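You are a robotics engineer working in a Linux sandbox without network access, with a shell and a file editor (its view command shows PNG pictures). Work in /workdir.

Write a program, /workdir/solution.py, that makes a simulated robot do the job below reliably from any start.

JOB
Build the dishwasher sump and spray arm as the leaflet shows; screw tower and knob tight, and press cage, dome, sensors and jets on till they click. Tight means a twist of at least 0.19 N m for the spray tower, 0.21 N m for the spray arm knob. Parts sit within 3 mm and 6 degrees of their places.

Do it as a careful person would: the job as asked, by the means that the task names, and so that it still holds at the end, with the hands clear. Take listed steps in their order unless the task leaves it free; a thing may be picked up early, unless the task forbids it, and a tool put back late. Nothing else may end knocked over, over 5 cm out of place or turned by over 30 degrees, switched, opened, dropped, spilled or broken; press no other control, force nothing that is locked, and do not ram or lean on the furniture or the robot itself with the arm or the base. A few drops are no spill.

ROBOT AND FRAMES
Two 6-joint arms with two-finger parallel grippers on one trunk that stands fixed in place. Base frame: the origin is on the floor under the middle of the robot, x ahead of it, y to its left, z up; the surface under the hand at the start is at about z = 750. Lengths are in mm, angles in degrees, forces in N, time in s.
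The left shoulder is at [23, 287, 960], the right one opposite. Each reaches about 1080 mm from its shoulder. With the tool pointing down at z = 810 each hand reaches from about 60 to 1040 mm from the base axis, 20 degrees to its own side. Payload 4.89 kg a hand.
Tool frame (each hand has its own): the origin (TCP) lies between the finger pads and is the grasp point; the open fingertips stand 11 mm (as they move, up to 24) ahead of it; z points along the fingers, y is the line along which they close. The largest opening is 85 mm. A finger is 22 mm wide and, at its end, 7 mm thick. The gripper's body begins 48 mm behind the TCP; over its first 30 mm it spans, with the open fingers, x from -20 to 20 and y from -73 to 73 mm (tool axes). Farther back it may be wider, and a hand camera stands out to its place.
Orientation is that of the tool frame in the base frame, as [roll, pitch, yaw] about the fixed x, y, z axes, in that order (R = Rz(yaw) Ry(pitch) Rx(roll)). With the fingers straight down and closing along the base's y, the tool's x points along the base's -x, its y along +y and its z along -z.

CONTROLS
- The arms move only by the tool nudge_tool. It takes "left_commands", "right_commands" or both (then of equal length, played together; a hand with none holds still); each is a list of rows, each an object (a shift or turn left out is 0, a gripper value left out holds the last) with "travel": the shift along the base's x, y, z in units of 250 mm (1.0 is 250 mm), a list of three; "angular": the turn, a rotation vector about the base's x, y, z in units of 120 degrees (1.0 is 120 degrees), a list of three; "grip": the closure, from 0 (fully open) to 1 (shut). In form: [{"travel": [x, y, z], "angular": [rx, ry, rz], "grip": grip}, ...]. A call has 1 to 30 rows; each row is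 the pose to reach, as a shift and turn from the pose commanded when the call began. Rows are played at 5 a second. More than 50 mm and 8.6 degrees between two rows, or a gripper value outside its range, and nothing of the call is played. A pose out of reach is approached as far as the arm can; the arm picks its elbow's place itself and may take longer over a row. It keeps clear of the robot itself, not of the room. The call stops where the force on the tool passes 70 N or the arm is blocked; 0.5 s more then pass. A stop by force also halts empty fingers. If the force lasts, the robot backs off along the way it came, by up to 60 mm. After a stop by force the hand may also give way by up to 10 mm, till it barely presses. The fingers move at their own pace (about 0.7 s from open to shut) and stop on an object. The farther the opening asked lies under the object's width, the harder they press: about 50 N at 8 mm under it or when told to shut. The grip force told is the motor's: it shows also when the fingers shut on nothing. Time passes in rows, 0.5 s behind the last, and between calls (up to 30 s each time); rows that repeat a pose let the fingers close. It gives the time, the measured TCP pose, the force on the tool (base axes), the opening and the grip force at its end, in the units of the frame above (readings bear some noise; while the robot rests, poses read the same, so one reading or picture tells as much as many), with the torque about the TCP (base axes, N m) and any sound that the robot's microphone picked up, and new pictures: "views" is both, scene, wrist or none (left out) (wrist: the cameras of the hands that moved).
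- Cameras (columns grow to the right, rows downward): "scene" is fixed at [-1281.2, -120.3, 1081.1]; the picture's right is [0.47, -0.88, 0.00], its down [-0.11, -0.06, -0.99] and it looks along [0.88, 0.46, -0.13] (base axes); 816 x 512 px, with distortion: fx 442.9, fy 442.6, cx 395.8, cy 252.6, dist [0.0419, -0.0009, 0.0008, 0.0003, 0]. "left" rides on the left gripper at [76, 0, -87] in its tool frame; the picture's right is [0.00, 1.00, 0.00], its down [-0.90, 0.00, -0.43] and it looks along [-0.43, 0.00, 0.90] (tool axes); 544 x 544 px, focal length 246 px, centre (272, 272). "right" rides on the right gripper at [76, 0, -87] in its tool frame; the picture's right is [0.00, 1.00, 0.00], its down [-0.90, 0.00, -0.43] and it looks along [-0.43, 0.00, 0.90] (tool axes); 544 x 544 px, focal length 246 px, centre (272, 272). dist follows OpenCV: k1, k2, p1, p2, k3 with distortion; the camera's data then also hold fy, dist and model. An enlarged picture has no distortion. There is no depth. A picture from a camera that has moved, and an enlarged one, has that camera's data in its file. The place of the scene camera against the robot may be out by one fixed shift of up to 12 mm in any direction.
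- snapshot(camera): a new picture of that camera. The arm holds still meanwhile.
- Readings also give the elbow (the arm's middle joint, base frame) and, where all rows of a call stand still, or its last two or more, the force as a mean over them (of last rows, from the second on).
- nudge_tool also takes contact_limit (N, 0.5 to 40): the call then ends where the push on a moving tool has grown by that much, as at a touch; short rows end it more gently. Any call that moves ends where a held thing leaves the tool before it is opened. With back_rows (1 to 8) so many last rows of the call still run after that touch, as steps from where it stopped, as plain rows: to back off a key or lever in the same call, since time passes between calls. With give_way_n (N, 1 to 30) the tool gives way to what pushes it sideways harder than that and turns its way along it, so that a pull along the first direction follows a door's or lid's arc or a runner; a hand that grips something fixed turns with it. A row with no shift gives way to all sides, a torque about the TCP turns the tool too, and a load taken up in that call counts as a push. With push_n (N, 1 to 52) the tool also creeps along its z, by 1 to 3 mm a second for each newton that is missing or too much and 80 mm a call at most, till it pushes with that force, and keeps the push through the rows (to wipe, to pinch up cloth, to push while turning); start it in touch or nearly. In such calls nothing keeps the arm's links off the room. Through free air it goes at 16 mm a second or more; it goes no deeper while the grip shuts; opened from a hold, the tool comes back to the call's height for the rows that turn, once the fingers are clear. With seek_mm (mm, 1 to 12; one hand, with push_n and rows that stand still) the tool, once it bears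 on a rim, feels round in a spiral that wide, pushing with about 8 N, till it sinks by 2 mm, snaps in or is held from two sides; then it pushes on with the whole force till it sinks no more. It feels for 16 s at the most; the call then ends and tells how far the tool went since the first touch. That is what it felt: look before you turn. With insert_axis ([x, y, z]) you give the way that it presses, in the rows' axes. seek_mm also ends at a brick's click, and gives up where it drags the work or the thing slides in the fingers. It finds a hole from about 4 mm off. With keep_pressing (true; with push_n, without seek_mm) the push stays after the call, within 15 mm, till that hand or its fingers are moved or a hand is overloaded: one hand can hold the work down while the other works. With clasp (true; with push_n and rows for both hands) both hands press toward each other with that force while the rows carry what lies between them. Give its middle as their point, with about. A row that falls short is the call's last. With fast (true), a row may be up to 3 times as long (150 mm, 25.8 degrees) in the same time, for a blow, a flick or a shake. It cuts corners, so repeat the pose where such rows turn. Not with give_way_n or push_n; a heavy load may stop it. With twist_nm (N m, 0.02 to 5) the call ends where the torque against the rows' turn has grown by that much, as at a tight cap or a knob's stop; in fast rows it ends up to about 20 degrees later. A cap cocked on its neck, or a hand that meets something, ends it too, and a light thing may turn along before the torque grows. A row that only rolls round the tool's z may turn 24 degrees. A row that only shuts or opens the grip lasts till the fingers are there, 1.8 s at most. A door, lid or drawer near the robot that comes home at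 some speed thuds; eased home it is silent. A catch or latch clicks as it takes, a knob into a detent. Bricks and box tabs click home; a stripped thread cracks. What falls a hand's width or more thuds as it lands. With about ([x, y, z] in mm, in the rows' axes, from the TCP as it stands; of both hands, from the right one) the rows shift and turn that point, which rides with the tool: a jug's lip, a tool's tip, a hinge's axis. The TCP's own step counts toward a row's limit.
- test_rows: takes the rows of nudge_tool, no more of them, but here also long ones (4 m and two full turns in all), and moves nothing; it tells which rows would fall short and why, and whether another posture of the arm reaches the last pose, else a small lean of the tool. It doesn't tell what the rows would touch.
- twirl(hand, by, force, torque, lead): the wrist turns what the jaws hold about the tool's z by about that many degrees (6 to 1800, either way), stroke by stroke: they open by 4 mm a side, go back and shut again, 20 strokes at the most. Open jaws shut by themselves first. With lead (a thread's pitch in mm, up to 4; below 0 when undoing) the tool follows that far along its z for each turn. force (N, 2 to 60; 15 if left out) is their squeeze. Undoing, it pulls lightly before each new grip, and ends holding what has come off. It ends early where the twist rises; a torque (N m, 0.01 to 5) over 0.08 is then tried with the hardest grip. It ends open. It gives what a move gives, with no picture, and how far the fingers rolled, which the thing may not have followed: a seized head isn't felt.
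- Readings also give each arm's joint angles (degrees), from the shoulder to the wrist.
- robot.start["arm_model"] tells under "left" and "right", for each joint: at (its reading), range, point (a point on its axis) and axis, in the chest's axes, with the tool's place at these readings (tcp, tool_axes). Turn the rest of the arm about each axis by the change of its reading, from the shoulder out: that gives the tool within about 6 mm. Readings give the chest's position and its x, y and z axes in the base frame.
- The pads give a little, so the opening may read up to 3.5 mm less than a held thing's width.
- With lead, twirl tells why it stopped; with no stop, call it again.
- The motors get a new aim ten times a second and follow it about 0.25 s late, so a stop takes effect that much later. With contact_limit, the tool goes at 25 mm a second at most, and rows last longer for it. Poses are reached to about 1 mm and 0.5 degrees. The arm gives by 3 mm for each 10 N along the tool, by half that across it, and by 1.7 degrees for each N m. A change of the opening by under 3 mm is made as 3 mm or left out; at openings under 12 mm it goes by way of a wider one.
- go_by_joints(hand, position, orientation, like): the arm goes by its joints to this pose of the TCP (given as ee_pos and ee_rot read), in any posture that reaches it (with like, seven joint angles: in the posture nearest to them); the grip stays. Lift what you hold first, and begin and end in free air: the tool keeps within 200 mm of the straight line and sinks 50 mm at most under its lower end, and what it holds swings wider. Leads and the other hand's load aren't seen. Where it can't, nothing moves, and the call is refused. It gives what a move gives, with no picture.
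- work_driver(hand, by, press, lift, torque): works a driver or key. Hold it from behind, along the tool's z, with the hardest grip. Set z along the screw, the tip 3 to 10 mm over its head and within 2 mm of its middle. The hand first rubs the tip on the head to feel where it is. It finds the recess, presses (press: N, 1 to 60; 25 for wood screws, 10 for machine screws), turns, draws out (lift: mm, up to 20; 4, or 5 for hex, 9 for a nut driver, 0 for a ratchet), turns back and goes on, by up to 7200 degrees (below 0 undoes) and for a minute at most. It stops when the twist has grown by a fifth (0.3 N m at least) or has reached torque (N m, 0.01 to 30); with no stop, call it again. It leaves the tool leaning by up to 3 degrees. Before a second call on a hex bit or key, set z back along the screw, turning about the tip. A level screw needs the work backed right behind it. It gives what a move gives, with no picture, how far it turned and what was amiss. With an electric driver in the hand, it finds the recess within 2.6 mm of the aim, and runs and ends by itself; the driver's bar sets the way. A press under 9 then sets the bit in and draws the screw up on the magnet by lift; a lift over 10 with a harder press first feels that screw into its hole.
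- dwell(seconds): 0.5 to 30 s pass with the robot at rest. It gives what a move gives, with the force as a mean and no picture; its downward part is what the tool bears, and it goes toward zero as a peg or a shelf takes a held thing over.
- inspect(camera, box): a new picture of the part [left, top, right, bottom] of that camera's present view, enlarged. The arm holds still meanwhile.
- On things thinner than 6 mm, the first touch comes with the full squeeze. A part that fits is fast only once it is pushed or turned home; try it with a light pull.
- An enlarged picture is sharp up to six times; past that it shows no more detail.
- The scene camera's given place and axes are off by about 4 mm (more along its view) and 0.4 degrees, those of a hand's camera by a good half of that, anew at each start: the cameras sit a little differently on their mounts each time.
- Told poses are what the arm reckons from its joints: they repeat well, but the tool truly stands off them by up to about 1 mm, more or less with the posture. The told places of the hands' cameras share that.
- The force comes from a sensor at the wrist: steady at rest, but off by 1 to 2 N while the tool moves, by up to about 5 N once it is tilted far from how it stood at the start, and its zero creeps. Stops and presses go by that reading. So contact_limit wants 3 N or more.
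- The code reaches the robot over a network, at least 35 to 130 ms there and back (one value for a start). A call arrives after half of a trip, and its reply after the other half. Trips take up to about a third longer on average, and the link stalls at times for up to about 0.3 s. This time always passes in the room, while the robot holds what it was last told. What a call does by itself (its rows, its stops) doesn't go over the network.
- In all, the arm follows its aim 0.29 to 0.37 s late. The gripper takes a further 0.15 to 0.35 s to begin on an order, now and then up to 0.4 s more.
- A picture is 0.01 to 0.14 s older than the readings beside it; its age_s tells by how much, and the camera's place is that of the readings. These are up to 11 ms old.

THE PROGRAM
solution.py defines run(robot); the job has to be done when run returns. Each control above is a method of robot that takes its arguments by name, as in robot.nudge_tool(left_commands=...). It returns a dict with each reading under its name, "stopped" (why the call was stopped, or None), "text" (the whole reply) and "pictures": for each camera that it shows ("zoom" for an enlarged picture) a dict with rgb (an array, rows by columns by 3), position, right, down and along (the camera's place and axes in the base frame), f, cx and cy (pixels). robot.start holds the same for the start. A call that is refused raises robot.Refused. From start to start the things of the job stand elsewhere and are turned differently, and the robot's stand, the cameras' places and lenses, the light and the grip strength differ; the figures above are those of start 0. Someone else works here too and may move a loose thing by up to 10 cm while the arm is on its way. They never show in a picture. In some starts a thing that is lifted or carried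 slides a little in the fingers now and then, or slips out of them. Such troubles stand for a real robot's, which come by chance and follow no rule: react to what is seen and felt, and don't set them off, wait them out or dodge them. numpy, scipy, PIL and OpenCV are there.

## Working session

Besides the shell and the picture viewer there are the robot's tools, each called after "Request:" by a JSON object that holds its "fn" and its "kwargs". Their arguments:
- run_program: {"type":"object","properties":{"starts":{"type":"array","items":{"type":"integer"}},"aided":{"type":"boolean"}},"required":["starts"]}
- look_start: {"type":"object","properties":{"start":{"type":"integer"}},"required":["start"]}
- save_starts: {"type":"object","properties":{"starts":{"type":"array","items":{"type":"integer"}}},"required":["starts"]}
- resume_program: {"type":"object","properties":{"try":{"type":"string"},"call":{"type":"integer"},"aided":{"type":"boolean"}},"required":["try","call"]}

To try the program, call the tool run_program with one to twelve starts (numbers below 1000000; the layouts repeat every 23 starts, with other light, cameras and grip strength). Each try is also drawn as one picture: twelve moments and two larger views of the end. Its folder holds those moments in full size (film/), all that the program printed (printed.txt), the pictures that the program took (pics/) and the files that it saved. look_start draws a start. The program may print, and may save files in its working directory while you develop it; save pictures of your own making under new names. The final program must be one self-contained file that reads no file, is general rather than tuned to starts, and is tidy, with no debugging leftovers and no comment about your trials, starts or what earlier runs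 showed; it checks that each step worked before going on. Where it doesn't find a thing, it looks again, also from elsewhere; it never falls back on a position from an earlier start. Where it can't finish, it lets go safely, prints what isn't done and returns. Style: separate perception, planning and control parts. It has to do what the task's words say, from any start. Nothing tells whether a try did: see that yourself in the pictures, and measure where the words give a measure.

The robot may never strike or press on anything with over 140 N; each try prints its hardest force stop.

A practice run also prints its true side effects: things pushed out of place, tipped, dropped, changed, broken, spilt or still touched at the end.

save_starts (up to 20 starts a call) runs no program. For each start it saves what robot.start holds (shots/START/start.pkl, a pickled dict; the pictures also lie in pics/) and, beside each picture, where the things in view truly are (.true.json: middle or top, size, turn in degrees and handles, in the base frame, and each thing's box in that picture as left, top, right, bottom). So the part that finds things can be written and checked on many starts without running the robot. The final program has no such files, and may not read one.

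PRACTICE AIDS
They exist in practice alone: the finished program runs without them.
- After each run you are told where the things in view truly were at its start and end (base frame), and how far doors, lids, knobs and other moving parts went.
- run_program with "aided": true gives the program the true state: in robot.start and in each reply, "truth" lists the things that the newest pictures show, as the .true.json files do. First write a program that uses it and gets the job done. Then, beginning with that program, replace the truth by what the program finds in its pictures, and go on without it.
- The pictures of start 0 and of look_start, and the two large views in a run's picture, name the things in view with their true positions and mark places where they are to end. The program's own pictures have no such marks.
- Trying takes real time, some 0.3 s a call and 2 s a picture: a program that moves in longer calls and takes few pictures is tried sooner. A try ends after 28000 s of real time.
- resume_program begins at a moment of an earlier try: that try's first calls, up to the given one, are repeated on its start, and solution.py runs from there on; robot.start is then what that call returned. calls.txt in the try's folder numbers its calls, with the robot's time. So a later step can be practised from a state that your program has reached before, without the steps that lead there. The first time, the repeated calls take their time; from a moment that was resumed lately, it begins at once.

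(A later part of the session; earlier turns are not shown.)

```bash
cd /workdir; cat src/a_*.py src/b_*.py
```

```text
"""Builds the dishwasher sump and spray arm, step by step as the leaflet shows.

The file has five parts: geometry, models of the things, perception (hand cameras only),
planning (grips, viewpoints, clearance) and control, followed by the job itself.
Lengths are in mm, angles in degrees, forces in N; poses are 4 x 4 matrices.
"""
import itertools
import math
from dataclasses import dataclass, replace

import cv2
import numpy as np
from scipy.optimize import linear_sum_assignment
from scipy.spatial.transform import Rotation

# ======================================================================================
# Geometry
# ======================================================================================

X, Y, Z = np.eye(3)


def unit(vectors):
    vectors = np.asarray(vectors, float)
    return vectors / np.maximum(np.linalg.norm(vectors, axis=-1, keepdims=True), 1e-9)


def shift(*offset):
    pose = np.eye(4)
    pose[:3, 3] = np.hstack(offset)
    return pose


def turn(vector, about=None):
    """Pose that turns by a rotation vector, about the origin or a given point."""
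    pose = np.eye(4)
    pose[:3, :3] = cv2.Rodrigues(np.radians(np.asarray(vector, float)))[0]
    if about is not None:
        pose[:3, 3] = about - pose[:3, :3] @ about
    return pose


def inverse(pose):
    return np.linalg.inv(pose)


def carry(pose, points):
    return np.asarray(points, float) @ pose[:3, :3].T + pose[:3, 3]


def origin(pose):
    return pose[:3, 3].copy()


def rotation_vector(pose):
    return Rotation.from_matrix(pose[:3, :3]).as_rotvec(degrees=True)


def heading(pose):
    """Direction of a pose's x axis, seen from above."""
    return math.degrees(math.atan2(pose[1, 0], pose[0, 0]))


def tilt(pose):
    """Angle between a pose's z axis and the vertical."""
    return math.degrees(math.acos(np.clip(pose[2, 2], -1, 1)))


def wrap(angle, period=360):
    return (angle + period / 2) % period - period / 2


def swing(start, end):
    """Rotation vector of the shortest turn from one direction to another."""
    axis = np.cross(start, end)
    if np.linalg.norm(axis) < 1e-9:
        axis = np.cross(start, X if abs(start[0]) < 0.9 else Y)
    return unit(axis) * math.degrees(math.acos(np.clip(np.dot(start, end), -1, 1)))


def level(pose):
    """The same pose with its z axis swung to the vertical."""
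    return turn(swing(pose[:3, 2], Z), origin(pose)) @ pose


def ring(count, start=0.0):
    """Level unit vectors, evenly spread over a full turn."""
    angles = np.radians(start) + np.arange(count) * 2 * math.pi / count
    return np.stack([np.cos(angles), np.sin(angles), np.zeros(count)], axis=1)


def line(start, end, step):
    """Points along a line, the ends left out, and the line's direction at each."""
    count = max(1, round(np.linalg.norm(end - start) / step))
    points = start + (np.arange(count)[:, None] + 0.5) / count * (end - start)
    return points, np.tile(unit(end - start), (count, 1))


def circle(centre, radius, step):
    """Points of a level circle and its tangents."""
    spokes = ring(int(np.clip(2 * math.pi * radius / step, 12, 160)))
    return centre + radius * spokes, np.cross(Z, spokes)


def stacked(pairs):
    """Joins a list of (points, directions)."""
    return tuple(np.vstack(column) for column in zip(*pairs))


class Lathe:
    """Solid of revolution about a vertical axis.

    The outline lists (radius, height) from the foot up. A bore (radius, from, to) is hollow,
    and widens at its upper end by the chamfer.
    """

    def __init__(self, colour, outline, at=(0, 0), bore=None, chamfer=0):
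        self.colour, self.bore, self.chamfer = colour, bore, chamfer
        self.radii, self.heights = np.array(outline, float).T
        self.foot = np.array([*at, 0.0])
        self.centre = self.foot + Z * (self.heights[0] + self.heights[-1]) / 2
        self.reach = math.hypot(self.radii.max(), np.ptp(self.heights) / 2)

    def contains(self, points, skin):
        radius = np.hypot(points[..., 0] - self.foot[0], points[..., 1] - self.foot[1])
        height = points[..., 2]
        inside = (radius < np.interp(height, self.heights, self.radii) - skin) \
            & (height > self.heights[0] + skin) & (height < self.heights[-1] - skin)
        if self.bore:
            width, low, high = self.bore
            width = width + np.clip(height - high + self.chamfer, 0, self.chamfer)
            inside &= (radius > width + skin) | (height < low - skin) | (height > high + skin)
        return inside

    def edges(self, eye, step):
        """Creases, and the outline as seen from the eye: points and tangents."""
        corners = list(zip(self.radii, self.heights))
        rims = [corner for corner in corners if corner[0] > 0]
        if self.bore:
            width, low, high = self.bore
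            rims += sorted({(width, low), (width, high - self.chamfer), (width + self.chamfer, high)})
        found = [circle(self.foot + Z * height, radius, step) for radius, height in rims]
        sight = eye - self.foot
        distance, bearing = math.hypot(*sight[:2]) + 1e-6, math.atan2(sight[1], sight[0])
        for (r0, z0), (r1, z1) in zip(corners, corners[1:]):
            if z1 - z0 < 2:
                continue
            cosine = (r0 + (r1 - r0) / (z1 - z0) * (sight[2] - z0)) / distance
            for side in (-1, 1) if abs(cosine) < 0.98 else ():
                angle = bearing + side * math.acos(cosine)
                spoke = np.array([math.cos(angle), math.sin(angle), 0])
                found.append(line(self.foot + r0 * spoke + z0 * Z, self.foot + r1 * spoke + z1 * Z, step))
        return stacked(found)

    def surface(self, step):
        """Points spread over the outside, and the normals there."""
        bore, low, high = self.bore or (0, math.inf, -math.inf)
        corners = [(bore if low <= self.heights[0] else 0, self.heights[0]),
                   *zip(self.radii, self.heights),
                   (bore if high >= self.heights[-1] else 0, self.heights[-1])]
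        found = []
        for start, end in zip(np.array(corners), np.array(corners[1:])):
            if np.linalg.norm(end - start) < 0.1:
                continue
            for (radius, height), (outward, upward) in zip(*line(start, end, step)):
                spokes = ring(max(3, round(2 * math.pi * radius / step)), 7 * height)
                found.append((self.foot + radius * spokes + height * Z, upward * spokes - outward * Z))
        return stacked(found)


class Sphere(Lathe):
    """Ball that rests on the origin; its only edge is its outline."""

    def __init__(self, colour, radius):
        angles = np.linspace(0, math.pi, 9)
        super().__init__(colour, radius * np.column_stack([np.sin(angles), 1 - np.cos(angles)]))

    def edges(self, eye, step):
        radius, facing = self.radii.max(), turn(swing(Z, unit(eye - self.centre)))
        sine = radius / np.linalg.norm(eye - self.centre)
        points, tangents = circle(Z * radius * sine, radius * math.sqrt(1 - sine ** 2), step)
        return self.centre + carry(facing, points), carry(facing, tangents)


class Prism:
    """Upright prism over a convex outline, with round holes (x, y, radius) through it."""

    def __init__(self, colour, outline, low, high, holes=()):
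        self.colour, self.low, self.high, self.holes = colour, low, high, holes
        outline = cv2.convexHull(np.array(outline, np.float32), clockwise=False)[:, 0].astype(float)
        self.corners = np.column_stack([outline, np.zeros(len(outline))])
        self.sides = list(zip(self.corners, np.roll(self.corners, -1, axis=0)))
        self.normals = np.array([unit(np.cross(end - start, Z)) for start, end in self.sides])
        self.offsets = (self.normals * self.corners).sum(axis=1)
        self.centre = (self.corners.min(axis=0) + self.corners.max(axis=0) + Z * (low + high)) / 2
        self.reach = np.linalg.norm(self.corners + Z * low - self.centre, axis=1).max()

    def covers(self, points, skin):
        inside = (points @ self.normals.T < self.offsets - skin).all(axis=-1)
        for x, y, radius in self.holes:
            inside &= np.hypot(points[..., 0] - x, points[..., 1] - y) > radius + skin
        return inside

    def contains(self, points, skin):
        return self.covers(points, skin) & (points[..., 2] > self.low + skin) & (points[..., 2] < self.high - skin)

    def edges(self, eye, step):
        found = []
        for height in (self.low, self.high):
            found += [line(start + Z * height, end + Z * height, step) for start, end in self.sides]
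            found += [circle(np.array([x, y, height]), radius, step) for x, y, radius in self.holes]
        if len(self.corners) == 4:
            found += [line(corner + Z * self.low, corner + Z * self.high, step) for corner in self.corners]
        return stacked(found)

    def surface(self, step):
        low, high = self.corners.min(axis=0), self.corners.max(axis=0)
        xs, ys, zs = (line(a * X, b * X, step)[0][:, 0]
                      for a, b in zip((*low[:2], self.low), (*high[:2], self.high)))
        face = np.array([(x, y, 0) for x in xs for y in ys])
        face = face[self.covers(face, 0)]
        found = [(face + Z * height, np.tile(Z * side, (len(face), 1)))
                 for height, side in ((self.low, -1), (self.high, 1))]
        for (start, end), normal in zip(self.sides, self.normals):
            for height in zs:
                points = line(start + Z * height, end + Z * height, step)[0]
                found.append((points, np.tile(normal, (len(points), 1))))
        return stacked(found)


def block(colour, xs, ys, zs):
    return Prism(colour, list(itertools.product(xs, ys)), *zs)


class Shape:
    """Solids that make up one rigid thing; its origin lies under the middle of its foot."""

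    def __init__(self, *solids, step=2.0):
        self.solids, self.step = solids, step
        faces = [solid.surface(step) for solid in solids]
        points, normals = stacked(faces)
        colours = np.repeat([solid.colour for solid in solids], [len(face[0]) for face in faces])
        outer = ~self.contains(points + 0.3 * normals, 0)
        self.points, self.normals, self.colours = points[outer], normals[outer], colours[outer]
        self.colour = max(sorted(set(self.colours)), key=list(self.colours).count)
        self.height = self.points[:, 2].max()
        self.radius = np.hypot(*self.points[:, :2].T).max()
        self.wide = self.radius > 45
        self.middle = Z * self.height / 2
        self.reach = np.linalg.norm(self.points - self.middle, axis=1).max()
        foot = np.hypot(*self.points[self.points[:, 2] < 0.3, :2].T).max(initial=0)
        self.tipping = math.degrees(math.atan2(min(foot, 40), self.points[:, 2].mean()))

    def contains(self, points, skin):
        return np.any([solid.contains(points, skin) for solid in self.solids], axis=0)

    def edges(self, eye):
        points, tangents = stacked([solid.edges(eye, self.step * 0.75) for solid in self.solids])
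        outer = ~self.contains(points, 0.2)
        return points[outer], tangents[outer]

    def hides(self, points, eye):
        """Which of the points lie behind the shape, seen from the eye."""
        hidden = np.zeros(len(points), bool)
        rays = unit(eye - points)
        for solid in self.solids:
            offset = solid.centre - points
            along = (offset * rays).sum(axis=1)
            chord = solid.reach ** 2 - (offset ** 2).sum(axis=1) + along ** 2
            chord = np.sqrt(np.maximum(chord, 0))
            near, far = np.maximum(along - chord, 0.5), along + chord
            open_rays = np.nonzero((far > near) & ~hidden)[0]
            fractions = np.linspace(0, 1, int(np.clip(2 * solid.reach, 16, 48))) ** 1.6
            depths = near[open_rays, None] + (far - near)[open_rays, None] * fractions
            probes = points[open_rays, None] + depths[..., None] * rays[open_rays, None]
            hidden[open_rays] = solid.contains(probes, 0.15).any(axis=1)
        return hidden


@dataclass(eq=False)
class Body:
    """A shape at a pose in the base frame."""
    shape: Shape
    pose: np.ndarray

    @property
    def middle(self):
        return carry(self.pose, self.shape.middle)

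    @property
    def points(self):
        return carry(self.pose, self.shape.points)

    def hides(self, points, eye):
        local = inverse(self.pose)
        return self.shape.hides(carry(local, points), carry(local, eye))
from a_geometry import *  # DEV
# ======================================================================================
# Models of the things and of the hand
# ======================================================================================

WELL, BOSS, FLOAT_PIN, BALL_CUP = (0, -56), (0, 22), (-70, -22), (-68, 40)
HEAT_PORT, TURBIDITY_PORT = (72, -20), (68, 40)
NIPPLES = (-175, -95, 95, 175)

# Colours against the housing's grey: log red/green, log blue/green, their spread, range of log brightness.
PALETTE = {
    "black": (0.03, -0.04, 0.14, -2.5, -0.75), "blue": (-0.39, 0.5, 0.2, -1.0, 0.1),
    "brass": (0.3, -0.85, 0.2, -1.2, 0.1), "brown": (0.5, -0.27, 0.13, -1.5, -0.3),
    "cream": (0.07, -0.2, 0.08, -0.3, 0.6), "gold": (0.27, -0.87, 0.17, -1.0, 0.1),
    "green": (-0.5, -0.44, 0.17, -1.2, 0.0), "grey": (-0.01, 0.0, 0.08, -0.8, 0.15),
    "mesh": (0.05, -0.07, 0.13, -1.2, -0.05), "orange": (0.65, -0.72, 0.17, -0.9, 0.1),
    "red": (1.15, -0.13, 0.25, -1.3, -0.2), "steel": (0.03, -0.03, 0.15, -1.0, 0.6),
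    "teal": (-0.62, 0.02, 0.18, -1.3, -0.1), "white": (0.04, -0.04, 0.1, -0.1, 0.8),
    "wood": (0.29, -0.43, 0.1, -1.0, 0.1), "yellow": (0.14, -0.92, 0.18, -0.7, 0.3)}

HOUSING = Shape(
    Lathe("grey", [(108, 30), (108, 42), (107.2, 43)], bore=(103.8, 35, 43)),
    Lathe("grey", [(27.5, 35), (27.5, 52.3), (26.8, 53)], WELL, (24.5, 35, 53)),
    Lathe("grey", [(22, 35), (22, 56), (21, 57)], BOSS, (18.6, 49, 57)),
    Lathe("grey", [(3, 49), (3, 64.5), (1.6, 66)], BOSS),
    Lathe("grey", [(14.1, 35), (14.1, 47)], TURBIDITY_PORT, (10.9, 35, 47)),
    Lathe("grey", [(9.55, 35), (9.55, 47)], HEAT_PORT, (6.4, 35, 47)),
    Lathe("grey", [(16, 35), (16, 41), (13, 41), (13, 48), (12, 49)], BALL_CUP, (10, 43, 49)),
    Lathe("grey", [(18.5, 35), (18.5, 39), (15.5, 39), (15.5, 45), (14.7, 46)], FLOAT_PIN),
    Lathe("grey", [(4, 46), (4, 66.6), (2.6, 68)], FLOAT_PIN),
    step=3.0)

FLOAT = Shape(Lathe("yellow", [(12, 0), (13, 1), (13, 19), (12, 20)], bore=(4.5, 0, 20), chamfer=1.2))
BALL = Shape(Sphere("red", 9.5), step=1.5)
DOME = Shape(Lathe("green", [(17.5, 0), (18.5, 1.2), (18.5, 31), (16.9, 34), (0, 35)], bore=(16, 0, 31)))
CAGE = Shape(Lathe("white", [(16, 0), (16, 24), (15.2, 25)], bore=(13.4, 0, 22)))
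HEAT_SENSOR = Shape(
    Lathe("brass", [(5, 0), (6, 1), (6, 4.8)]),
    Lathe("black", [(6, 4.8), (6, 6.6)]),
    Lathe("brass", [(6, 6.6), (6, 10)]),
    Lathe("brown", [(9, 10), (9, 23), (8, 24)]),
    *(block("steel", (x - 0.4, x + 0.4), (-2.4, 2.4), (24, 29)) for x in (-3, 3)),
    step=1.5)
TURBIDITY_SENSOR = Shape(
    Lathe("brass", [(9.5, 0), (10.5, 1), (10.5, 10)]),
    Lathe("black", [(14, 10), (14, 23), (13, 24)]),
    block("white", (-7, 7), (-4.5, 4.5), (24, 31)))
SCREEN = Shape(
    Prism("mesh", np.vstack([42 * ring(40) - 37 * Y, 37.5 * ring(40) + 41 * Y])[:, :2], 0, 1.5,
          holes=((0, -37, 28), (0, 41, 22.6))),
    block("black", (-20, 20), (-1, 5), (1.5, 14)),
    step=3.0)
DIVERTER = Shape(
    Prism("cream", 18 * ring(36)[:, :2], 0, 3, holes=((12, 0, 4), (0, 0, 3.5))),
    Lathe("cream", [(7, 3), (7, 20), (6, 21)], bore=(3.5, 3, 21)))
TOWER = Shape(
    Lathe("black", [(27.5, 0), (27.5, 17), (26.7, 18), (19, 18), (19, 21.5), (15, 25), (15, 43), (14, 44),
                    (8, 44), (8, 77.3), (6.3, 79)], bore=(22.5, 0, 12)),
    step=2.5)
FINE_FILTER = Shape(
    Lathe("grey", [(23, 0), (23, 2)]),
    Lathe("mesh", [(23.7, 2), (23.7, 34)], bore=(21, 2, 34)),
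    *(Lathe("white", [(24, low), (24, low + 5)], bore=(23.6, low, low + 5)) for low in (1, 29)),
    step=2.5)
COARSE_FILTER = Shape(
    Lathe("teal", [(19.3, 0), (20.5, 1.2), (20.5, 30), (27, 30), (27, 34), (26.2, 35)]),
    block("teal", (-20, 20), (-4, 4), (35, 49)),
    step=2.5)
BEARING_RING = Shape(
    Lathe("gold", [(14.3, 0), (15, 0.7), (15, 7.2), (14.3, 8)], bore=(8.5, 1, 8), chamfer=1.2), step=1.5)
SPRAY_ARM = Shape(
    Lathe("grey", [(22, 0), (22, 17), (21, 18)], bore=(8.6, 0, 18)),
    *(Prism("grey", [(side * x, half * y) for x, y in ((14, 19), (70, 19), (196, 13), (206, 9), (210, 2))
                     for half in (-1, 1)], 3, 14) for side in (-1, 1)),
    *(Lathe("grey", [(4.5, 14), (4.5, 19.8), (3.3, 21)], (x, 0), (2, 20.9, 21)) for x in NIPPLES),
    step=2.5)
KNOB = Shape(Lathe("white", [(16, 0), (16, 14.7), (14.7, 16)], bore=(8.2, 0, 11)))
ORANGE_JET, BLUE_JET = (Shape(Lathe(colour, [(8.5, 0), (8.5, 11.5), (4.5, 15)], bore=(4.7, 0, 9)), step=1.5)
                        for colour in ("orange", "blue"))

TRAY_SIZE, TRAY_FLOOR, TRAY_RIM = np.array([250.0, 238.0]), 8.0, 13.0
TRAY = Shape(
    block("wood", (-122, 122), (-116, 116), (0, TRAY_FLOOR)),
    *(block("wood", (side * 122, side * 125), (-119, 119), (0, TRAY_RIM)) for side in (-1, 1)),
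    *(block("wood", (-122, 122), (side * 116, side * 119), (0, TRAY_RIM)) for side in (-1, 1)),
    step=4.0)
HOLDERS = {"left": (Shape(Lathe("wood", [(12.5, 0), (12.5, 4)], bore=(10, 0, 4))), (-92, -78)),
           "right": (Shape(Lathe("wood", [(10, 0), (10, 6)], bore=(7, 0, 6))), (0, -82))}
LEAFLET = Shape(block("white", (-260, 260), (0, 4), (0, 300)), step=8.0)

# The bench, in the housing's frame: x to the right, y toward the leaflet.
TABLE_HEIGHT, DECK_HEIGHT = 750, 35
SIDES = {"left": -1, "right": 1}
TRAY_OFFSET, BENCH_WIDTH, BENCH_FRONT, BENCH_BACK = 260, 430, -190, 210
LEAFLET_LEAN, LEAFLET_GAP, WALL_GAP = 30, 52, 31


@dataclass(frozen=True)
class Hold:
    """Where the pads may bear on a part: its width there, and from which height to which."""
    width: float
    low: float
    high: float
    closing: float = None       # the direction to close along, unless the part is round there
    at: tuple = (0, 0)


@dataclass(frozen=True, eq=False)
class Kind:
    """A kind of part: how it is held and how it is fitted."""
    name: str
    shape: Shape
    holds: tuple
    place: tuple                # of its foot when it is home
    entry: float                # how high over that place it first meets its guide
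    rest: float = 0             # how high over that place it rests till it is pressed or screwed
    fit: str = "loose"          # or "push", "click", "screw" or "jet"
    period: float = 0           # the turn after which it looks the same; 0 if it is round
    press: tuple = None         # height of the face to press on, the fingers' opening and direction of closing
    pitch: float = 0
    twist: float = 0            # to screw it to, in N m
    top: float = math.inf       # what stands over this height is too slight to be in the way

    @property
    def solid(self):
        return self.shape.points[self.shape.points[:, 2] <= self.top]


KINDS = {kind.name: kind for kind in (
    Kind("float", FLOAT, (Hold(26, 1, 19),), (*FLOAT_PIN, 46), 22),
    Kind("ball", BALL, (Hold(19, 3.5, 9.5),), (*BALL_CUP, 43), 6),
    Kind("dome", DOME, (Hold(37, 2, 31),), (*FLOAT_PIN, 39.2), 29, 2.5, "click", press=(35, 0, 0)),
    Kind("cage", CAGE, (Hold(32, 2, 24),), (*BALL_CUP, 41.8), 21, 2.5, "click", press=(25, 0, 0)),
    Kind("heat sensor", HEAT_SENSOR, (Hold(18, 10.5, 23),), (*HEAT_PORT, 37.3), 10, 1.5, "click",
         period=180, press=(24, 7, 90), top=24),
    Kind("turbidity sensor", TURBIDITY_SENSOR, (Hold(28, 10.5, 23),), (*TURBIDITY_PORT, 37.3), 10, 2.5, "click",
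         period=180, press=(31, 0, 0)),
    Kind("screen", SCREEN, (Hold(40, 2, 14, 0, (0, 2)),), (0, -19, 35.5), 22, period=360),
    Kind("diverter disc", DIVERTER, (Hold(14, 4, 20),), (*BOSS, 49.3), 17, period=360),
    Kind("tower", TOWER, (Hold(30, 25.5, 43),), (*BOSS, 49), 22, 7, "screw", pitch=2.4, twist=0.46),
    Kind("fine filter", FINE_FILTER, (Hold(48, 2, 34),), (*WELL, 36), 17, 9, "push", press=(34, 38, 0)),
    Kind("coarse filter", COARSE_FILTER, (Hold(8, 36, 49, 90), Hold(41, 2, 28)), (*WELL, 40), 30, period=180),
    Kind("bearing ring", BEARING_RING, (Hold(30, 0, 7.4),), (*BOSS, 93), 35),
    Kind("spray arm", SPRAY_ARM, (Hold(44, 0, 17, 90),), (*BOSS, 101), 27, period=180),
    Kind("knob", KNOB, (Hold(32, 6, 14.7),), (*BOSS, 119), 9, 8, "screw", pitch=2, twist=0.31),
    Kind("orange jet", ORANGE_JET, (Hold(17, 0, 11.5),), (175, 0, 14), 7, 1, "jet", press=(15, 0, 0)),
    Kind("blue jet", BLUE_JET, (Hold(17, 0, 11.5),), (95, 0, 14), 7, 1, "jet", press=(15, 0, 0)))}
BLADE_HOLD = Hold(32, -4, 14, 90, (135, 0))

FULL_OPENING = 85.0
LINK_RADII, TRUNK_RADIUS = np.array([70, 60, 50]), 150
TRAVEL_HEIGHT, STROKE = 90, 150
PARKING = {"left": (350, 480, 1050), "right": (380, -420, 1050)}
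FINGERS_DOWN = turn(Y * 180)


def fingertip(opening):
    """How far the fingertips stand ahead of the tool's origin."""
    return math.sqrt(57.15 ** 2 - (opening / 2 - 5.4) ** 2) - 32.4


def hand_boxes(opening):
    """The hand as boxes in the tool frame: rows of (x, y, z) ranges. The first two are the pads."""
    gap, tip = opening / 2, fingertip(opening)
    finger = [((-11, 11), (gap, gap + 7), (tip - 37, tip)),
              ((-11, 11), (gap + 7, gap + 14), (tip - 45, tip - 6)),
              ((-19, 19), (gap, min(gap + 40, 76)), (-48, tip - 42))]
    boxes = [(xs, sorted(side * y for y in ys), zs) for xs, ys, zs in finger for side in (-1, 1)]
    boxes += [((-20, 20), (-75, 75), (-98, -48)), ((-38, 38), (-38, 38), (-240, -98)),
              ((-55, -37), (-18, 18), (-122, -82)), ((37, 98), (-15, 15), (-125, -80))]
    return np.array(boxes, float)


def corners_of(boxes):
    return boxes[:, (0, 1, 2), list(itertools.product((0, 1), repeat=3))]
```

```bash
cd /workdir; cat src/c_*.py
```

```text
from b_models import *  # DEV
# ======================================================================================
# Perception
# ======================================================================================


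class Camera:
    """A hand's camera. Its mount (pose in the tool frame) is refined from pictures."""

    def __init__(self, picture, tool):
        told = np.eye(4)
        told[:3] = np.column_stack([picture[key] for key in ("right", "down", "along", "position")])
        told[:3, :3] = Rotation.from_matrix(told[:3, :3]).as_matrix()
        self.mount = inverse(tool) @ told
        self.focal = picture["f"]
        self.size = picture["rgb"].shape[0]
        self.grey = np.full(3, 0.55)


class View:
    """A picture of a hand's camera, with the pose and the opening of the hand at that moment."""

    def __init__(self, picture, camera, tool, opening):
        self.camera, self.tool, self.opening = camera, tool, opening
        self.rgb = picture["rgb"]
        self.focal, self.centre = picture["f"], np.array([picture["cx"], picture["cy"]]) - 0.5
        blur = max(0.8, 0.25 * self.focal / camera.focal)
        self.smooth = cv2.GaussianBlur(self.rgb.astype(np.float32) / 255, (0, 0), blur)
        self.lab = cv2.cvtColor(self.smooth, cv2.COLOR_RGB2Lab) * np.float32([1, 1.3, 1.3])
        self.clear = np.ones(self.rgb.shape[:2], np.uint8)
        for corners in corners_of(hand_boxes(opening)[:7]):
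            outline = cv2.convexHull(self.project(carry(tool, corners)).round().astype(np.int32))
            cv2.fillConvexPoly(self.clear, outline, 0)
        margin = 2 * round(3 * self.focal / camera.focal) + 1
        self.clear = cv2.erode(self.clear, np.ones((margin, margin), np.uint8), borderValue=0)
        self.maps = {}

    @property
    def pose(self):
        return self.tool @ self.camera.mount

    @property
    def eye(self):
        return origin(self.pose)

    def depth(self, points):
        return (points - self.eye) @ self.pose[:3, 2]

    def project(self, points):
        pose = self.pose
        local = (np.reshape(points, (-1, 3)) - pose[:3, 3]) @ pose[:3, :3]
        pixels = self.centre + self.focal * local[:, :2] / np.maximum(local[:, 2:], 1)
        return pixels.reshape(*np.shape(points)[:-1], 2)

    def rays(self, pixels):
        slopes = (np.asarray(pixels, float) - self.centre) / self.focal
        return np.concatenate([slopes, np.ones_like(slopes[..., :1])], axis=-1) @ self.pose[:3, :3].T

    def on_level(self, pixels, height):
        """Where the rays through pixels meet a level plane."""
        rays = self.rays(pixels)
        return self.eye + rays * (height - self.eye[2]) / np.minimum(rays[..., 2:], -1e-3)

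    def shows(self, points, screens=()):
        """Which points are in the picture, and behind neither the hand nor one of the given bodies."""
        pixels = self.project(points)
        shown = ((pixels > 0) & (pixels < len(self.rgb) - 1)).all(axis=-1)
        shown[shown] = self.clear[tuple(pixels[shown].round().astype(int).T[::-1])] > 0
        for body in screens:
            shown[shown] = ~body.hides(points[shown], self.eye)
        return shown

    def edge_map(self, blur):
        """Per pixel: the edge's strength times cosine and sine of twice its angle, and whether it is in clear view."""
        blur = 2 ** (round(2 * math.log2(max(blur, 0.7))) / 2)
        if blur not in self.maps:
            lab = cv2.GaussianBlur(self.lab, (0, 0), blur)
            dx, dy = (cv2.Sobel(lab, cv2.CV_32F, *order) * math.hypot(blur, 0.8) / 8 for order in ((1, 0), (0, 1)))
            xx, yy, xy = (dx * dx).sum(axis=2), (dy * dy).sum(axis=2), (dx * dy).sum(axis=2)
            scale = self.clear / (xx + yy + 2.0)
            self.maps[blur] = np.dstack([(xx - yy) * scale, 2 * xy * scale, self.clear]).astype(np.float32)
        return self.maps[blur]

    def likeness(self, colour):
        """Per pixel, from 0 to 1: how well it suits a colour of the palette, and better than wood does."""
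        if colour not in self.maps:
            logs = np.log(self.smooth / np.float32(self.camera.grey) + 0.06)
            red, blue, light = logs[..., 0] - logs[..., 1], logs[..., 2] - logs[..., 1], logs.mean(axis=2)
            own, wood = (
                np.exp(-0.5 * (((red - r) ** 2 + (blue - b) ** 2) / spread ** 2
                               + (light - np.clip(light, dark, bright)) ** 2 / 0.2 ** 2))
                for r, b, spread, dark, bright in (PALETTE[colour], PALETTE["wood"]))
            self.maps[colour] = own / (own + (colour != "wood") * wood + 0.05)
        return self.maps[colour]


def sample(image, pixels):
    """The image's values at any array of pixel positions."""
    count = pixels.size // 2
    flat = np.zeros((count // 1024 + 1, 1024, 2), np.float32)
    flat.reshape(-1, 2)[:count] = pixels.reshape(-1, 2)
    values = cv2.remap(image, flat, None, cv2.INTER_LINEAR, borderMode=cv2.BORDER_REPLICATE)
    return values.reshape(-1, *image.shape[2:])[:count].reshape(pixels.shape[:-1] + image.shape[2:])


def visible_edges(body, view, others):
    """The body's edges that the view shows, in the body's frame."""
    points, tangents = body.shape.edges(carry(inverse(body.pose), view.eye))
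    shown = view.shows(carry(body.pose, points), {body, *others})
    return points[shown], tangents[shown]


def match_edges(view, points, tangents, reach):
    """Seeks an edge of the picture within `reach` mm across each model edge.

    Gives the directions of search (base frame), how far along them the edge lies, and its contrast.
    """
    across = unit(np.cross(tangents, points - view.eye))
    pixel = float(np.median(view.depth(points))) / view.focal
    step = max(0.5 * pixel, reach / 24)
    count = math.ceil(max(reach, 1.5 * pixel) / step) + 2
    offsets = np.arange(-count, count + 1) * step
    start = view.project(points)
    pace = view.project(points + across) - start
    profile = sample(view.lab, start[:, None] + offsets[None, :, None] * pace[:, None])
    contrast = np.linalg.norm(profile[:, 2:] - profile[:, :-2], axis=-1) * max(pixel, 0.2, step) / step
    before, middle, after = contrast[:, :-2], contrast[:, 1:-1], contrast[:, 2:]
    nearness = np.exp(-(offsets[2:-2] / offsets[-3]) ** 2)
    merit = np.where((middle >= before) & (middle >= after), np.sqrt(middle) * nearness, 0)
    best = np.arange(len(points)), merit.argmax(axis=1)
    bend = np.minimum(before[best] - 2 * middle[best] + after[best], -1e-6)
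    distance = offsets[2:-2][best[1]] + step * np.clip(0.5 * (before[best] - after[best]) / bend, -0.5, 0.5)
    return across, distance, np.where(merit[best] > 0, middle[best], 0)


def align(body, views, freedom, reaches, others=(), axes=np.eye(3), riders=(), camera=None):
    """Moves the body, with those that ride on it, till their edges lie on those of the pictures.

    `freedom` tells how far the pose may be off, along and about `axes` (0 holds it);
    `reaches` are the shrinking widths of the search. A given camera's mount is fitted too.
    """
    group = [body, *riders]
    spread = np.hstack([freedom, (3, 3, 3, 0.4, 0.4, 0.4) if camera else np.zeros(6)])
    moved = np.zeros(12)
    for round_, reach in enumerate(reaches):
        if round_ % 3 == 0:
            edges = [(view, member, *visible_edges(member, view, [*group, *others]))
                     for view in views for member in group]
        slopes, gaps, weights = [np.zeros((0, 12))], [np.zeros(0)], [np.zeros(0)]
        for view, member, points, tangents in edges:
            if len(points) < 5:
                continue
            points = carry(member.pose, points)
            across, distance, contrast = match_edges(view, points, tangents @ member.pose[:3, :3].T, reach)
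            mount = view.tool[:3, :3]
            slopes.append(np.hstack([
                across @ axes, np.radians(np.cross(points - body.middle, across)) @ axes,
                -across @ mount, -np.radians(np.cross(points - view.eye, across)) @ mount]))
            gaps.append(distance)
            weights.append(np.clip(contrast / 6 - 0.15, 0, 1))
        slopes, gaps, weights = np.vstack(slopes) * spread, np.hstack(gaps), np.hstack(weights)
        step = np.zeros(12)
        for _ in range(4):
            trust = weights / (1 + ((gaps - slopes @ step) / max(0.15, reach / 4)) ** 2) / max(0.5, reach) ** 2
            step = np.linalg.solve(slopes.T @ (slopes * trust[:, None]) + np.eye(12),
                                   slopes.T @ (trust * gaps) - moved)
        moved += step
        step *= spread
        motion = shift(axes @ step[:3]) @ turn(axes @ step[3:6], body.middle)
        for member in group:
            member.pose = motion @ member.pose
        if camera:
            camera.mount = shift(step[6:9]) @ turn(step[9:], origin(camera.mount)) @ camera.mount


def grid(reach, step):
    """Level offsets that fill a disc."""
    line_ = np.arange(-(reach // step), reach // step + 1) * step
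    offsets = np.array([(x, y, 0.0) for x in line_ for y in line_])
    return offsets[np.linalg.norm(offsets, axis=1) <= reach]


def thinned(count, *arrays):
    keep = np.linspace(0, len(arrays[0]) - 1, min(count, len(arrays[0]))).astype(int)
    return [array[keep] for array in arrays]


def edge_support(view, points, tangents, offsets, tolerance):
    """For each offset of some model edges: the mean support by the picture's edges, and the share in view."""
    moved = offsets[:, None] + points
    start = view.project(moved)
    dx, dy = np.moveaxis(unit(view.project(moved + tangents) - start), -1, 0)
    blur = tolerance * view.focal / max(float(np.median(view.depth(moved))), 60)
    cosine, sine, clear = np.moveaxis(sample(view.edge_map(blur), start), -1, 0)
    share = clear.mean(axis=1)
    return (cosine * (dy * dy - dx * dx) - 2 * sine * dx * dy).mean(axis=1) / np.maximum(share, 0.6), share


def peaks(scores, places, count, distance):
    """Indices of the best scores whose places lie apart."""
    found, free = [], np.ones(len(scores), bool)
    while free.any() and len(found) < count:
        found.append(int(np.where(free, scores, -np.inf).argmax()))
        free &= np.linalg.norm(places - places[found[-1]], axis=1) > distance
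    return found


def find_housing(view, table):
    """The housing in a view, and how well it fits: first its rim, then the turn that suits its ports."""
    centre = view.eye * (1, 1, 0) + Z * table
    offsets = grid(600, 6)
    rim, _ = edge_support(view, *circle(centre + Z * 43, 107, 12), offsets, 2.5)
    found = []
    for index in peaks(rim, offsets, 3, 60):
        body = Body(HOUSING, shift(centre + offsets[index]))
        points, tangents = thinned(400, *HOUSING.edges(carry(inverse(body.pose), view.eye)))
        tops = points[:, 2] > 42
        nearby = grid(6, 3)
        trials = [(pose, edge_support(view, carry(pose, points[tops]), tangents[tops] @ pose[:3, :3].T, nearby, 1.5)[0])
                  for pose in (body.pose @ turn(Z * yaw) for yaw in range(0, 360, 4))]
        pose, support = max(trials, key=lambda trial: trial[1].max())
        body.pose = shift(nearby[support.argmax()]) @ pose
        align(body, [view], (10, 10, 5, 0, 0, 5), (4, 3, 3, 2, 2, 1.5))
        points, tangents = visible_edges(body, view, ())
        if len(points) > 100:
            support, _ = edge_support(view, carry(body.pose, points), tangents @ body.pose[:3, :3].T, np.zeros((1, 3)), 0.7)
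            found.append((support[0], body))
    return max(found, key=lambda pair: pair[0], default=(0, None))


def visible_faces(body, view, others):
    """Points of the body's surface that face the camera, and their colours."""
    points, normals, colours = thinned(600, body.shape.points, body.shape.normals, body.shape.colours)
    points = carry(body.pose, points)
    shown = (normals @ body.pose[:3, :3].T * unit(view.eye - points)).sum(axis=1) > 0.35
    shown[shown] = view.shows(points[shown], {body, *others})
    return points[shown], colours[shown]


def colour_support(view, points, colours, offsets):
    """For each offset of some coloured points: how well the picture's colours suit them."""
    pixels = view.project(offsets[:, None] + points)
    return sum(sample(view.likeness(colour), pixels[:, colours == colour]).sum(axis=1)
               for colour in set(colours)) / len(points)


def supports(body, view, others, offsets, tolerance, within=math.inf, count=400):
    """For each offset of a body: the support by the view's edges and by its colours, from 0 to 1.

    Only what lies `within` that distance of the body's axis counts.
    """
    edges, tangents = visible_edges(body, view, others)
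    near = np.hypot(*edges[:, :2].T) < within
    edges, tangents = thinned(count, edges[near], tangents[near])
    faces, colours = visible_faces(body, view, others)
    near = np.hypot(*carry(inverse(body.pose), faces)[:, :2].T) < within
    faces, colours = thinned(count // 2, faces[near], colours[near])
    if len(edges) < 20 or len(faces) < 8:
        return np.zeros((2, len(offsets)))
    return (edge_support(view, carry(body.pose, edges), tangents @ body.pose[:3, :3].T, offsets, tolerance)[0],
            colour_support(view, faces, colours, offsets))


def match(body, view, others=(), tolerance=0.4):
    """How well a view shows a body at its pose, from 0 to 1."""
    return float(np.prod(supports(body, view, others, np.zeros((1, 3)), tolerance)))


def rest_poses(shape, tilts):
    """Poses of a shape on a level top, with its middle over the origin, for given tilts."""
    poses = []
    for angle in tilts:
        pose = turn(Y * angle) @ shift(-shape.middle)
        pose = shift(-Z * carry(pose, shape.points)[:, 2].min()) @ pose
        yaws = range(0, 360, 12) if shape.wide or angle % 180 else (0,)
        poses += [turn(Z * yaw) @ pose for yaw in yaws]
    return poses


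def orient(body, views, period, others=()):
    """Turns a body about its own axis to where it suits the views best."""
    step = min(8, 200 / body.shape.radius)
    tolerance = step * body.shape.radius / 130 if body.shape.wide else 0.4
    poses = [body.pose @ turn(Z * angle) for angle in np.arange(-period / 2, period / 2, step)]
    body.pose = max(poses, key=lambda pose: sum(
        match(Body(body.shape, pose), view, others, tolerance) for view in views))


def spot(kind, view, places, tilts, others=(), tries=3):
    """Seeks parts of a kind at some places of support. Gives pairs (score, body), the best first."""
    shape = kind.shape
    blur = 0.4 * min(shape.radius, 30) * view.focal / float(np.median(view.depth(places)))
    small = cv2.resize(view.likeness(shape.colour) * view.clear, None, fx=0.25, fy=0.25, interpolation=cv2.INTER_AREA)
    middles = places + Z * min(shape.height / 2, shape.radius)
    tint = sample(cv2.GaussianBlur(small, (0, 0), blur / 4), (view.project(middles) - 1.5) / 4)
    places = places[(tint > (0.4 if shape.wide else 0.12)) & view.shows(middles)]
    tiles = np.unique(places[:, :2] // 120, axis=0, return_inverse=True)[1].ravel()
    trials = []
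    for tile, pose in itertools.product(np.unique(tiles), rest_poses(shape, tilts)):
        inside = places[tiles == tile]
        centre = inside[np.linalg.norm(inside - inside.mean(axis=0), axis=1).argmin()]
        edges, colours = supports(Body(shape, shift(centre) @ pose), view, (), inside - centre,
                                  2 if shape.wide else 1, 60, 100)
        scores = colours * (edges + 0.5)
        trials += [(scores[index], shift(inside[index]) @ pose) for index in peaks(scores, inside, tries, 12)]
    if not trials:
        return []
    scores, poses = map(np.array, zip(*trials))
    marks = np.array([[0, 0, 0, 1], [0, 0, shape.height, 1], [30 * shape.wide, 0, 0, 1]]).T
    found = []
    for index in peaks(scores, (poses @ marks).reshape(len(poses), -1), tries, 10):
        body = Body(shape, poses[index])
        slant = 8 if 1 < tilt(body.pose) < 179 else 0
        if shape.wide:
            orient(body, [view], 24, others)
        align(body, [view], (3, 3, 0, slant, slant, 5), (4, 3, 2, 1.5) if shape.wide else (2, 1.5), others)
        if kind.period and not shape.wide:
            orient(body, [view], kind.period, others)
        align(body, [view], (3, 3, 0, slant, slant, 5), (1.5, 1, 1, 0.7), others)
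        found.append((match(body, view, others), body))
    return sorted(found, key=lambda pair: -pair[0])


def overlap(first, second, view):
    """Whether one of two bodies covers much of the other in a view."""
    return any(front.hides(thinned(100, back.points)[0], view.eye).mean() > 0.4
               for front, back in ((first, second), (second, first)))


def find_tray(view, centre, yaw):
    """The tray near a place on the table, from its colour and then its edges; None if there is none."""
    places = centre + grid(230, 3) + Z * TRAY_FLOOR
    wooden = (sample(view.likeness("wood"), view.project(places)) > 0.6) & view.shows(places)
    if wooden.sum() < 2500:
        return None
    body = Body(TRAY, shift(*np.median(places[wooden], axis=0)[:2], centre[2]))
    rim = stacked([solid.edges(None, 8) for solid in TRAY.solids[1:]])
    points, tangents = (column[rim[0][:, 2] == TRAY_RIM] for column in rim)
    nearby = grid(36, 2.5)
    trials = [(pose, edge_support(view, carry(pose, points), tangents @ pose[:3, :3].T, nearby, 2)[0])
              for pose in (body.pose @ turn(Z * (yaw + angle)) for angle in range(-30, 31, 2))]
    pose, support = max(trials, key=lambda trial: trial[1].max())
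    body.pose = shift(nearby[support.argmax()]) @ pose
    align(body, [view], (3, 3, 0, 0, 0, 2), (3, 2, 1.5, 1.5, 1, 1))
    return body if match(body, view, tolerance=1) > 0.4 else None


def find_table_edge(view, frame):
    """The table's left edge as a pose whose y runs along it: the line where the bright top ends."""
    along = np.arange(BENCH_FRONT + 40, BENCH_BACK, 3)[:, None] * Y
    offsets = np.arange(-BENCH_WIDTH - 60, -BENCH_WIDTH + 90, 0.5)[:, None, None] * X
    trials = []
    for angle in np.arange(-12, 12.1, 0.5):
        pose = frame @ turn(Z * angle)
        inner, outer = (view.project(carry(pose, along + offsets + side * X)) for side in (1.5, -1.5))
        drop = np.clip(sample(view.lab[..., 0], inner) - sample(view.lab[..., 0], outer), -8, 8)
        plain = sample(view.likeness("white") * view.clear, inner) * (1 - sample(view.likeness("wood"), outer))
        scores = (drop * plain).mean(axis=1)
        trials.append((scores.max(), pose @ shift(offsets[scores.argmax(), 0])))
    score, pose = max(trials, key=lambda trial: trial[0])
    return pose if score > 2 else None


def calibrate(housing, views):
    """Fits the housing's pose and the camera's mount and white balance to views from several sides."""
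    camera, fits = views[0].camera, []
    pose, mount = housing.pose, camera.mount
    for offset in (np.zeros(3), *3 * ring(4)):
        housing.pose, camera.mount = pose, shift(offset) @ mount
        align(housing, views, (10, 10, 0, 0, 0, 5), (8, 6, 5, 4, 3, 3), camera=camera)
        align(housing, views, (3, 3, 3, 0, 0, 2), (3, 2, 2, 1.5, 1, 1, 0.7, 0.5, 0.5), camera=camera)
        camera.grey = np.median(np.vstack([sample(view.smooth, view.project(visible_faces(housing, view, ())[0]))
                                           for view in views]), axis=0)
        fits.append((min(match(housing, view) for view in views), housing.pose, camera.mount, camera.grey))
        if fits[-1][0] > 0.66:
            break
    score, housing.pose, camera.mount, camera.grey = max(fits, key=lambda fit: fit[0])
    return score


def follow(kind, body, view, others, play=2.5):
    """Fits a part at rest to a new view, and tells how well it shows there."""
    fallen = tilt(body.pose) > 1
    align(body, [view], (play, play, 0, 0, 0, 3 * (fallen or kind.period > 0)), (play, 1.5, 1, 1, 0.7, 0.5), others)
    return match(body, view, others)


def pin_down(kind, body, views, others):
    """Fits a part in any attitude to two views. Its distance from the first is sought with the second."""
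    offsets = np.arange(-45, 45, 1.0)[:, None] * unit(body.middle - views[0].eye)
    edges, colours = supports(body, views[1], (), offsets, 1)
    body.pose = shift(offsets[(colours * (edges + 0.5)).argmax()]) @ body.pose
    align(body, views, (3, 3, 3, 8, 8, 8), (3, 3, 2, 2, 1.5, 1), others)
    if kind.period and not kind.shape.wide:
        orient(body, views, kind.period, others)
    align(body, views, (2, 2, 2, 4, 4, 4), (1, 1, 0.7, 0.5), others)
    return min(match(body, view, others) for view in views)


def fit_in_hand(kind, view, guess):
    """The pose of a held part in the tool frame, which may have slid between the pads, and its score."""
    axes, pivot = view.tool[:3, :3], carry(view.tool @ guess, kind.shape.middle)
    offsets = grid(12, 1.5)[:, (0, 2, 1)] @ axes.T
    trials = []
    for angle in range(-24, 25, 6):
        pose = turn(axes[:, 1] * angle, pivot) @ view.tool @ guess
        edges, colours = supports(Body(kind.shape, pose), view, (), offsets, 0.8, 80, 150)
        scores = colours * (edges + 0.5) - 0.004 * np.linalg.norm(offsets, axis=1) - 0.002 * abs(angle)
        trials.append((scores.max(), shift(offsets[scores.argmax()]) @ pose))
    fits = []
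    for pose, bonus in ((view.tool @ guess, 0.05), (max(trials, key=lambda trial: trial[0])[1], 0)):
        body = Body(kind.shape, pose)
        align(body, [view], (2, 0.5, 2, 0.5, 4, 2 * bool(kind.period)), (2, 1.5, 1, 1, 0.7, 0.5, 0.4), axes=axes)
        fits.append((match(body, view) + bonus, inverse(view.tool) @ body.pose))
    return max(fits, key=lambda fit: fit[0])


def seen_apart(shape, view, first, second):
    """How far a shape at two poses seems to be apart, across the line of sight."""
    points = thinned(100, shape.points[np.hypot(*shape.points[:, :2].T) < 80])[0]
    pixels = view.project(carry(first, points)) - view.project(carry(second, points))
    return float(np.linalg.norm(pixels, axis=1).mean() * view.depth(carry(first, shape.middle)) / view.focal)
```

```bash
cd /workdir; cat src/d_*.py
```

```text
from c_perception import *  # DEV
def note(*things): pass  # DEV
@dataclass(eq=False)
class Part:
    """One part to be fitted."""
    kind: Kind
    place: tuple
    state: str = "loose"        # then "held", "seated" and "done"
    body: Body = None           # None while it is not known where the part is
    mount: np.ndarray = None    # its pose on the housing, or on the spray arm, once it is seated
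    last_seen: np.ndarray = None
    turned: float = 0           # how far it has been screwed on

    @property
    def upright(self):
        return tilt(self.body.pose) < 12 or self.kind.shape is BALL

    def lose(self):
        if self.body:
            self.last_seen = self.body.middle
        self.state, self.body, self.mount, self.turned = "loose", None, None, 0


class Scene:
    """All that is known of the bench and of the things on it."""
    UPRIGHT, FALLEN = (0,), (90, 110, 180)

    def __init__(self, housing):
        self.housing, self.frame = housing, housing.pose.copy()
        self.table, self.forward = self.frame[2, 3], heading(self.frame) + 90
        self.wall = self.frame @ shift(-BENCH_WIDTH, 0, 0)
        self.back = BENCH_BACK
        self.trays, self.holders, self.doubts = {}, [], []
        self.parts = [Part(kind, (side * kind.place[0], *kind.place[1:])) for kind in KINDS.values()
                      for side in ((1, -1) if kind.fit == "jet" else (1,))]
        self.arm, = (part for part in self.parts if part.kind.shape is SPRAY_ARM)
        self.jets = [part for part in self.parts if part.kind.fit == "jet"]

    @property
    def leaflet(self):
        return Body(LEAFLET, self.frame @ shift(Y * self.back) @ turn(-X * LEAFLET_LEAN))

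    def bodies(self, *without):
        known = [self.housing, *self.trays.values(), *self.holders, *(part.body for part in self.parts if part.body)]
        return [body for body in known if body not in without]

    def floor(self, points):
        """Height of the table, tray or deck under some points."""
        heights = np.full(points.shape[:-1], self.table)
        for tray in self.trays.values():
            heights[(abs(carry(inverse(tray.pose), points)[..., :2]) < TRAY_SIZE / 2).all(axis=-1)] += TRAY_FLOOR
        on_deck = np.linalg.norm((points - origin(self.housing.pose))[..., :2], axis=-1) < HOUSING.radius
        return np.where(on_deck, self.table + DECK_HEIGHT, heights)

    def obstacles(self, *without):
        """The topmost points of all that stands over the floor."""
        points = np.vstack([body.points[body.shape.normals @ body.pose[2, :3] > -0.3]
                            for body in (self.leaflet, *self.bodies(*without))])
        points = points[points[:, 2] > self.floor(points) + 0.5]
        points = points[np.argsort(-points[:, 2])]
        return points[np.unique(points[:, :2] // 2 @ (1, 10000), return_index=True)[1]]

    def places(self, centre, reach, step):
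        """Points of the floor round a centre that lie on the bench."""
        points = centre + grid(reach, step)
        points[:, 2] = self.floor(points)
        x, y, _ = carry(inverse(self.frame), points).T
        return points[(carry(inverse(self.wall), points)[:, 0] > 0) & (x < BENCH_WIDTH) & (y > BENCH_FRONT)
                      & (carry(inverse(self.leaflet.pose), points)[:, 1] < 30)]

    def side_of(self, point):
        return "left" if carry(inverse(self.frame), point)[0] < -40 else "right"

    def base(self, part):
        return self.arm.body if part in self.jets else self.housing

    def home(self, part):
        return self.base(part).pose @ shift(part.place)

    def add_tray(self, side, view):
        """Finds a tray with its holder ring, and beside the left one the wall."""
        tray = find_tray(view, carry(self.frame, X * SIDES[side] * TRAY_OFFSET), heading(self.frame))
        if tray:
            shape, place = HOLDERS[side]
            holder = Body(shape, tray.pose @ shift(*place, TRAY_FLOOR))
            align(holder, [view], (3, 3, 0, 0, 0, 0), (4, 3, 2, 1.5))
            self.trays[side] = tray
            self.holders.append(holder)
            edge = find_table_edge(view, self.frame) if side == "left" else None
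            if edge is not None:
                self.wall = edge @ shift(-WALL_GAP, 0, 0)
        return bool(tray)

    def discover(self, sights, parts, tilts):
        """Seeks those of some parts that are missing, in views that are each given with a centre and a reach."""
        missing = [part for part in parts if not part.body]
        found = []
        for kind, (view, centre, reach) in itertools.product(dict.fromkeys(part.kind for part in missing), sights):
            places = self.places(centre, reach, 4.3 if kind.shape.wide else 2.5)
            if len(places) and (tilts == self.UPRIGHT or not kind.shape.wide):
                found += [(*find, kind, view) for find in spot(kind, view, places, tilts, self.bodies(), 5)]
        least = 0.42 if tilts == self.UPRIGHT else 0.16
        sites = []
        for score, body, kind, view in sorted(found, key=lambda find: -find[0]):
            if score > least and self.is_new(body, view):
                site = next((site for site in sites if overlap(body, site["first"], view)), None)
                if site is None:
                    sites.append(site := {"first": body})
                site.setdefault(kind, (score - least, body))
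        merits = np.array([[site.get(part.kind, (0,))[0] for site in sites] for part in missing], ndmin=2)
        for row, column in zip(*linear_sum_assignment(merits, maximize=True)):
            if merits[row, column] > 0:
                missing[row].body = sites[column][missing[row].kind][1]
                note("found", missing[row].kind.name, merits[row, column] + least, missing[row].body.middle, tilt(missing[row].body.pose))  # DEV
        if self.arm in missing and self.arm.body:
            self.back = max(self.back, carry(inverse(self.frame), self.arm.body.middle)[1] + LEAFLET_GAP)

    def is_ruled_out(self, body):
        return sum(shape is body.shape and np.linalg.norm(body.middle - place) < 8 for shape, place in self.doubts) > 1

    def doubt(self, part):
        """Notes that a close look did not show a part; the second time, it is sought elsewhere."""
        self.doubts.append((part.kind.shape, part.body.middle))
        if self.is_ruled_out(part.body):
            part.lose()

    def is_new(self, body, view):
        return not self.is_ruled_out(body) and not any(overlap(body, part.body, view) for part in self.parts if part.body)

    def update(self, view, centre, reach, wanted):
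        """Checks the loose parts in a view, and seeks a wanted one and all that are no longer where they were."""
        loose = [part for part in self.parts if part.state == "loose"]
        sought = [wanted]
        for part in loose:
            if not part.body or np.linalg.norm((part.body.middle - centre)[:2]) > reach:
                continue
            others = self.bodies(part.body)
            if view.shows(thinned(100, part.body.points)[0], others).mean() > 0.6 \
                    and follow(part.kind, part.body, view, others) < (0.12 if tilt(part.body.pose) > 1 else 0.3):
                note("gone", part.kind.name)  # DEV
                part.lose()
                sought.append(part)
        self.discover([(view, centre, reach)], loose, self.UPRIGHT)
        self.discover([(view, centre, reach)], dict.fromkeys(sought), self.FALLEN)

    def restack(self):
        for part in self.parts:
            if part.mount is not None:
                part.body.pose = self.base(part).pose @ part.mount

    def follow_housing(self, view, anywhere=False):
        """Fits the housing, with what sits on it, to a view; tells whether it shows there."""
        before = self.housing.pose
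        found = find_housing(view, self.table)[1] if anywhere else None
        if found:
            self.housing.pose = shift(found.pose[:2, 3], self.table) @ turn(Z * heading(found.pose))
            self.restack()
        riders = [part.body for part in self.parts if part.mount is not None and part not in (self.arm, *self.jets)]
        align(self.housing, [view], (2, 2, 0, 0, 0, 1.5), (3, 2, 1.5, 1, 0.7, 0.5), self.bodies(), riders=riders)
        self.restack()
        scores = [match(body, view, self.bodies()) for body in (self.housing, *riders)]
        score = sum(scores) / max(1, np.count_nonzero(scores))
        note("housing", score, origin(self.housing.pose) - origin(before), heading(self.housing.pose))  # DEV
        if score < 0.3:
            self.housing.pose = before
            self.restack()
        return score >= 0.3

    def follow_arm(self, view, anywhere=False):
        """Fits the spray arm, which spins and rocks on its tower, to a view; tells whether it shows there."""
        body = self.arm.body
        before = body.pose
        riders = [jet.body for jet in self.jets if jet.mount is not None]
        others = self.bodies(body, *riders)
        if anywhere:
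            body.pose = shift(origin(self.home(self.arm))) @ turn(Z * heading(before))
            orient(body, [view], 180, others)
        self.arm.mount = inverse(self.housing.pose) @ body.pose
        self.restack()
        align(body, [view], (0.5, 0.5, 0.3, 0.3, 1.5, 1.5), (4, 3, 2, 1.5, 1, 0.7, 0.5), others,
              axes=body.pose[:3, :3], riders=riders)
        score = match(body, view, self.bodies())
        note("arm", score, rotation_vector(inverse(self.housing.pose) @ body.pose), carry(inverse(self.home(self.arm)), origin(body.pose)))  # DEV
        self.arm.mount = inverse(self.housing.pose) @ (body.pose if score >= 0.3 else before)
        self.restack()
        return score >= 0.3

    def seen_on_seat(self, part, view):
        """The pose in which a view shows a seated part; None if it does not show there."""
        body, others = Body(part.kind.shape, part.body.pose), self.bodies(part.body)
        if part.kind.period and not body.shape.wide:
            orient(body, [view], part.kind.period, others)
        score = follow(part.kind, body, view, others, 1.5)
        note("seated", score, origin(inverse(part.body.pose) @ body.pose), heading(inverse(part.body.pose) @ body.pose))  # DEV
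        return body.pose if score > 0.2 else None
```

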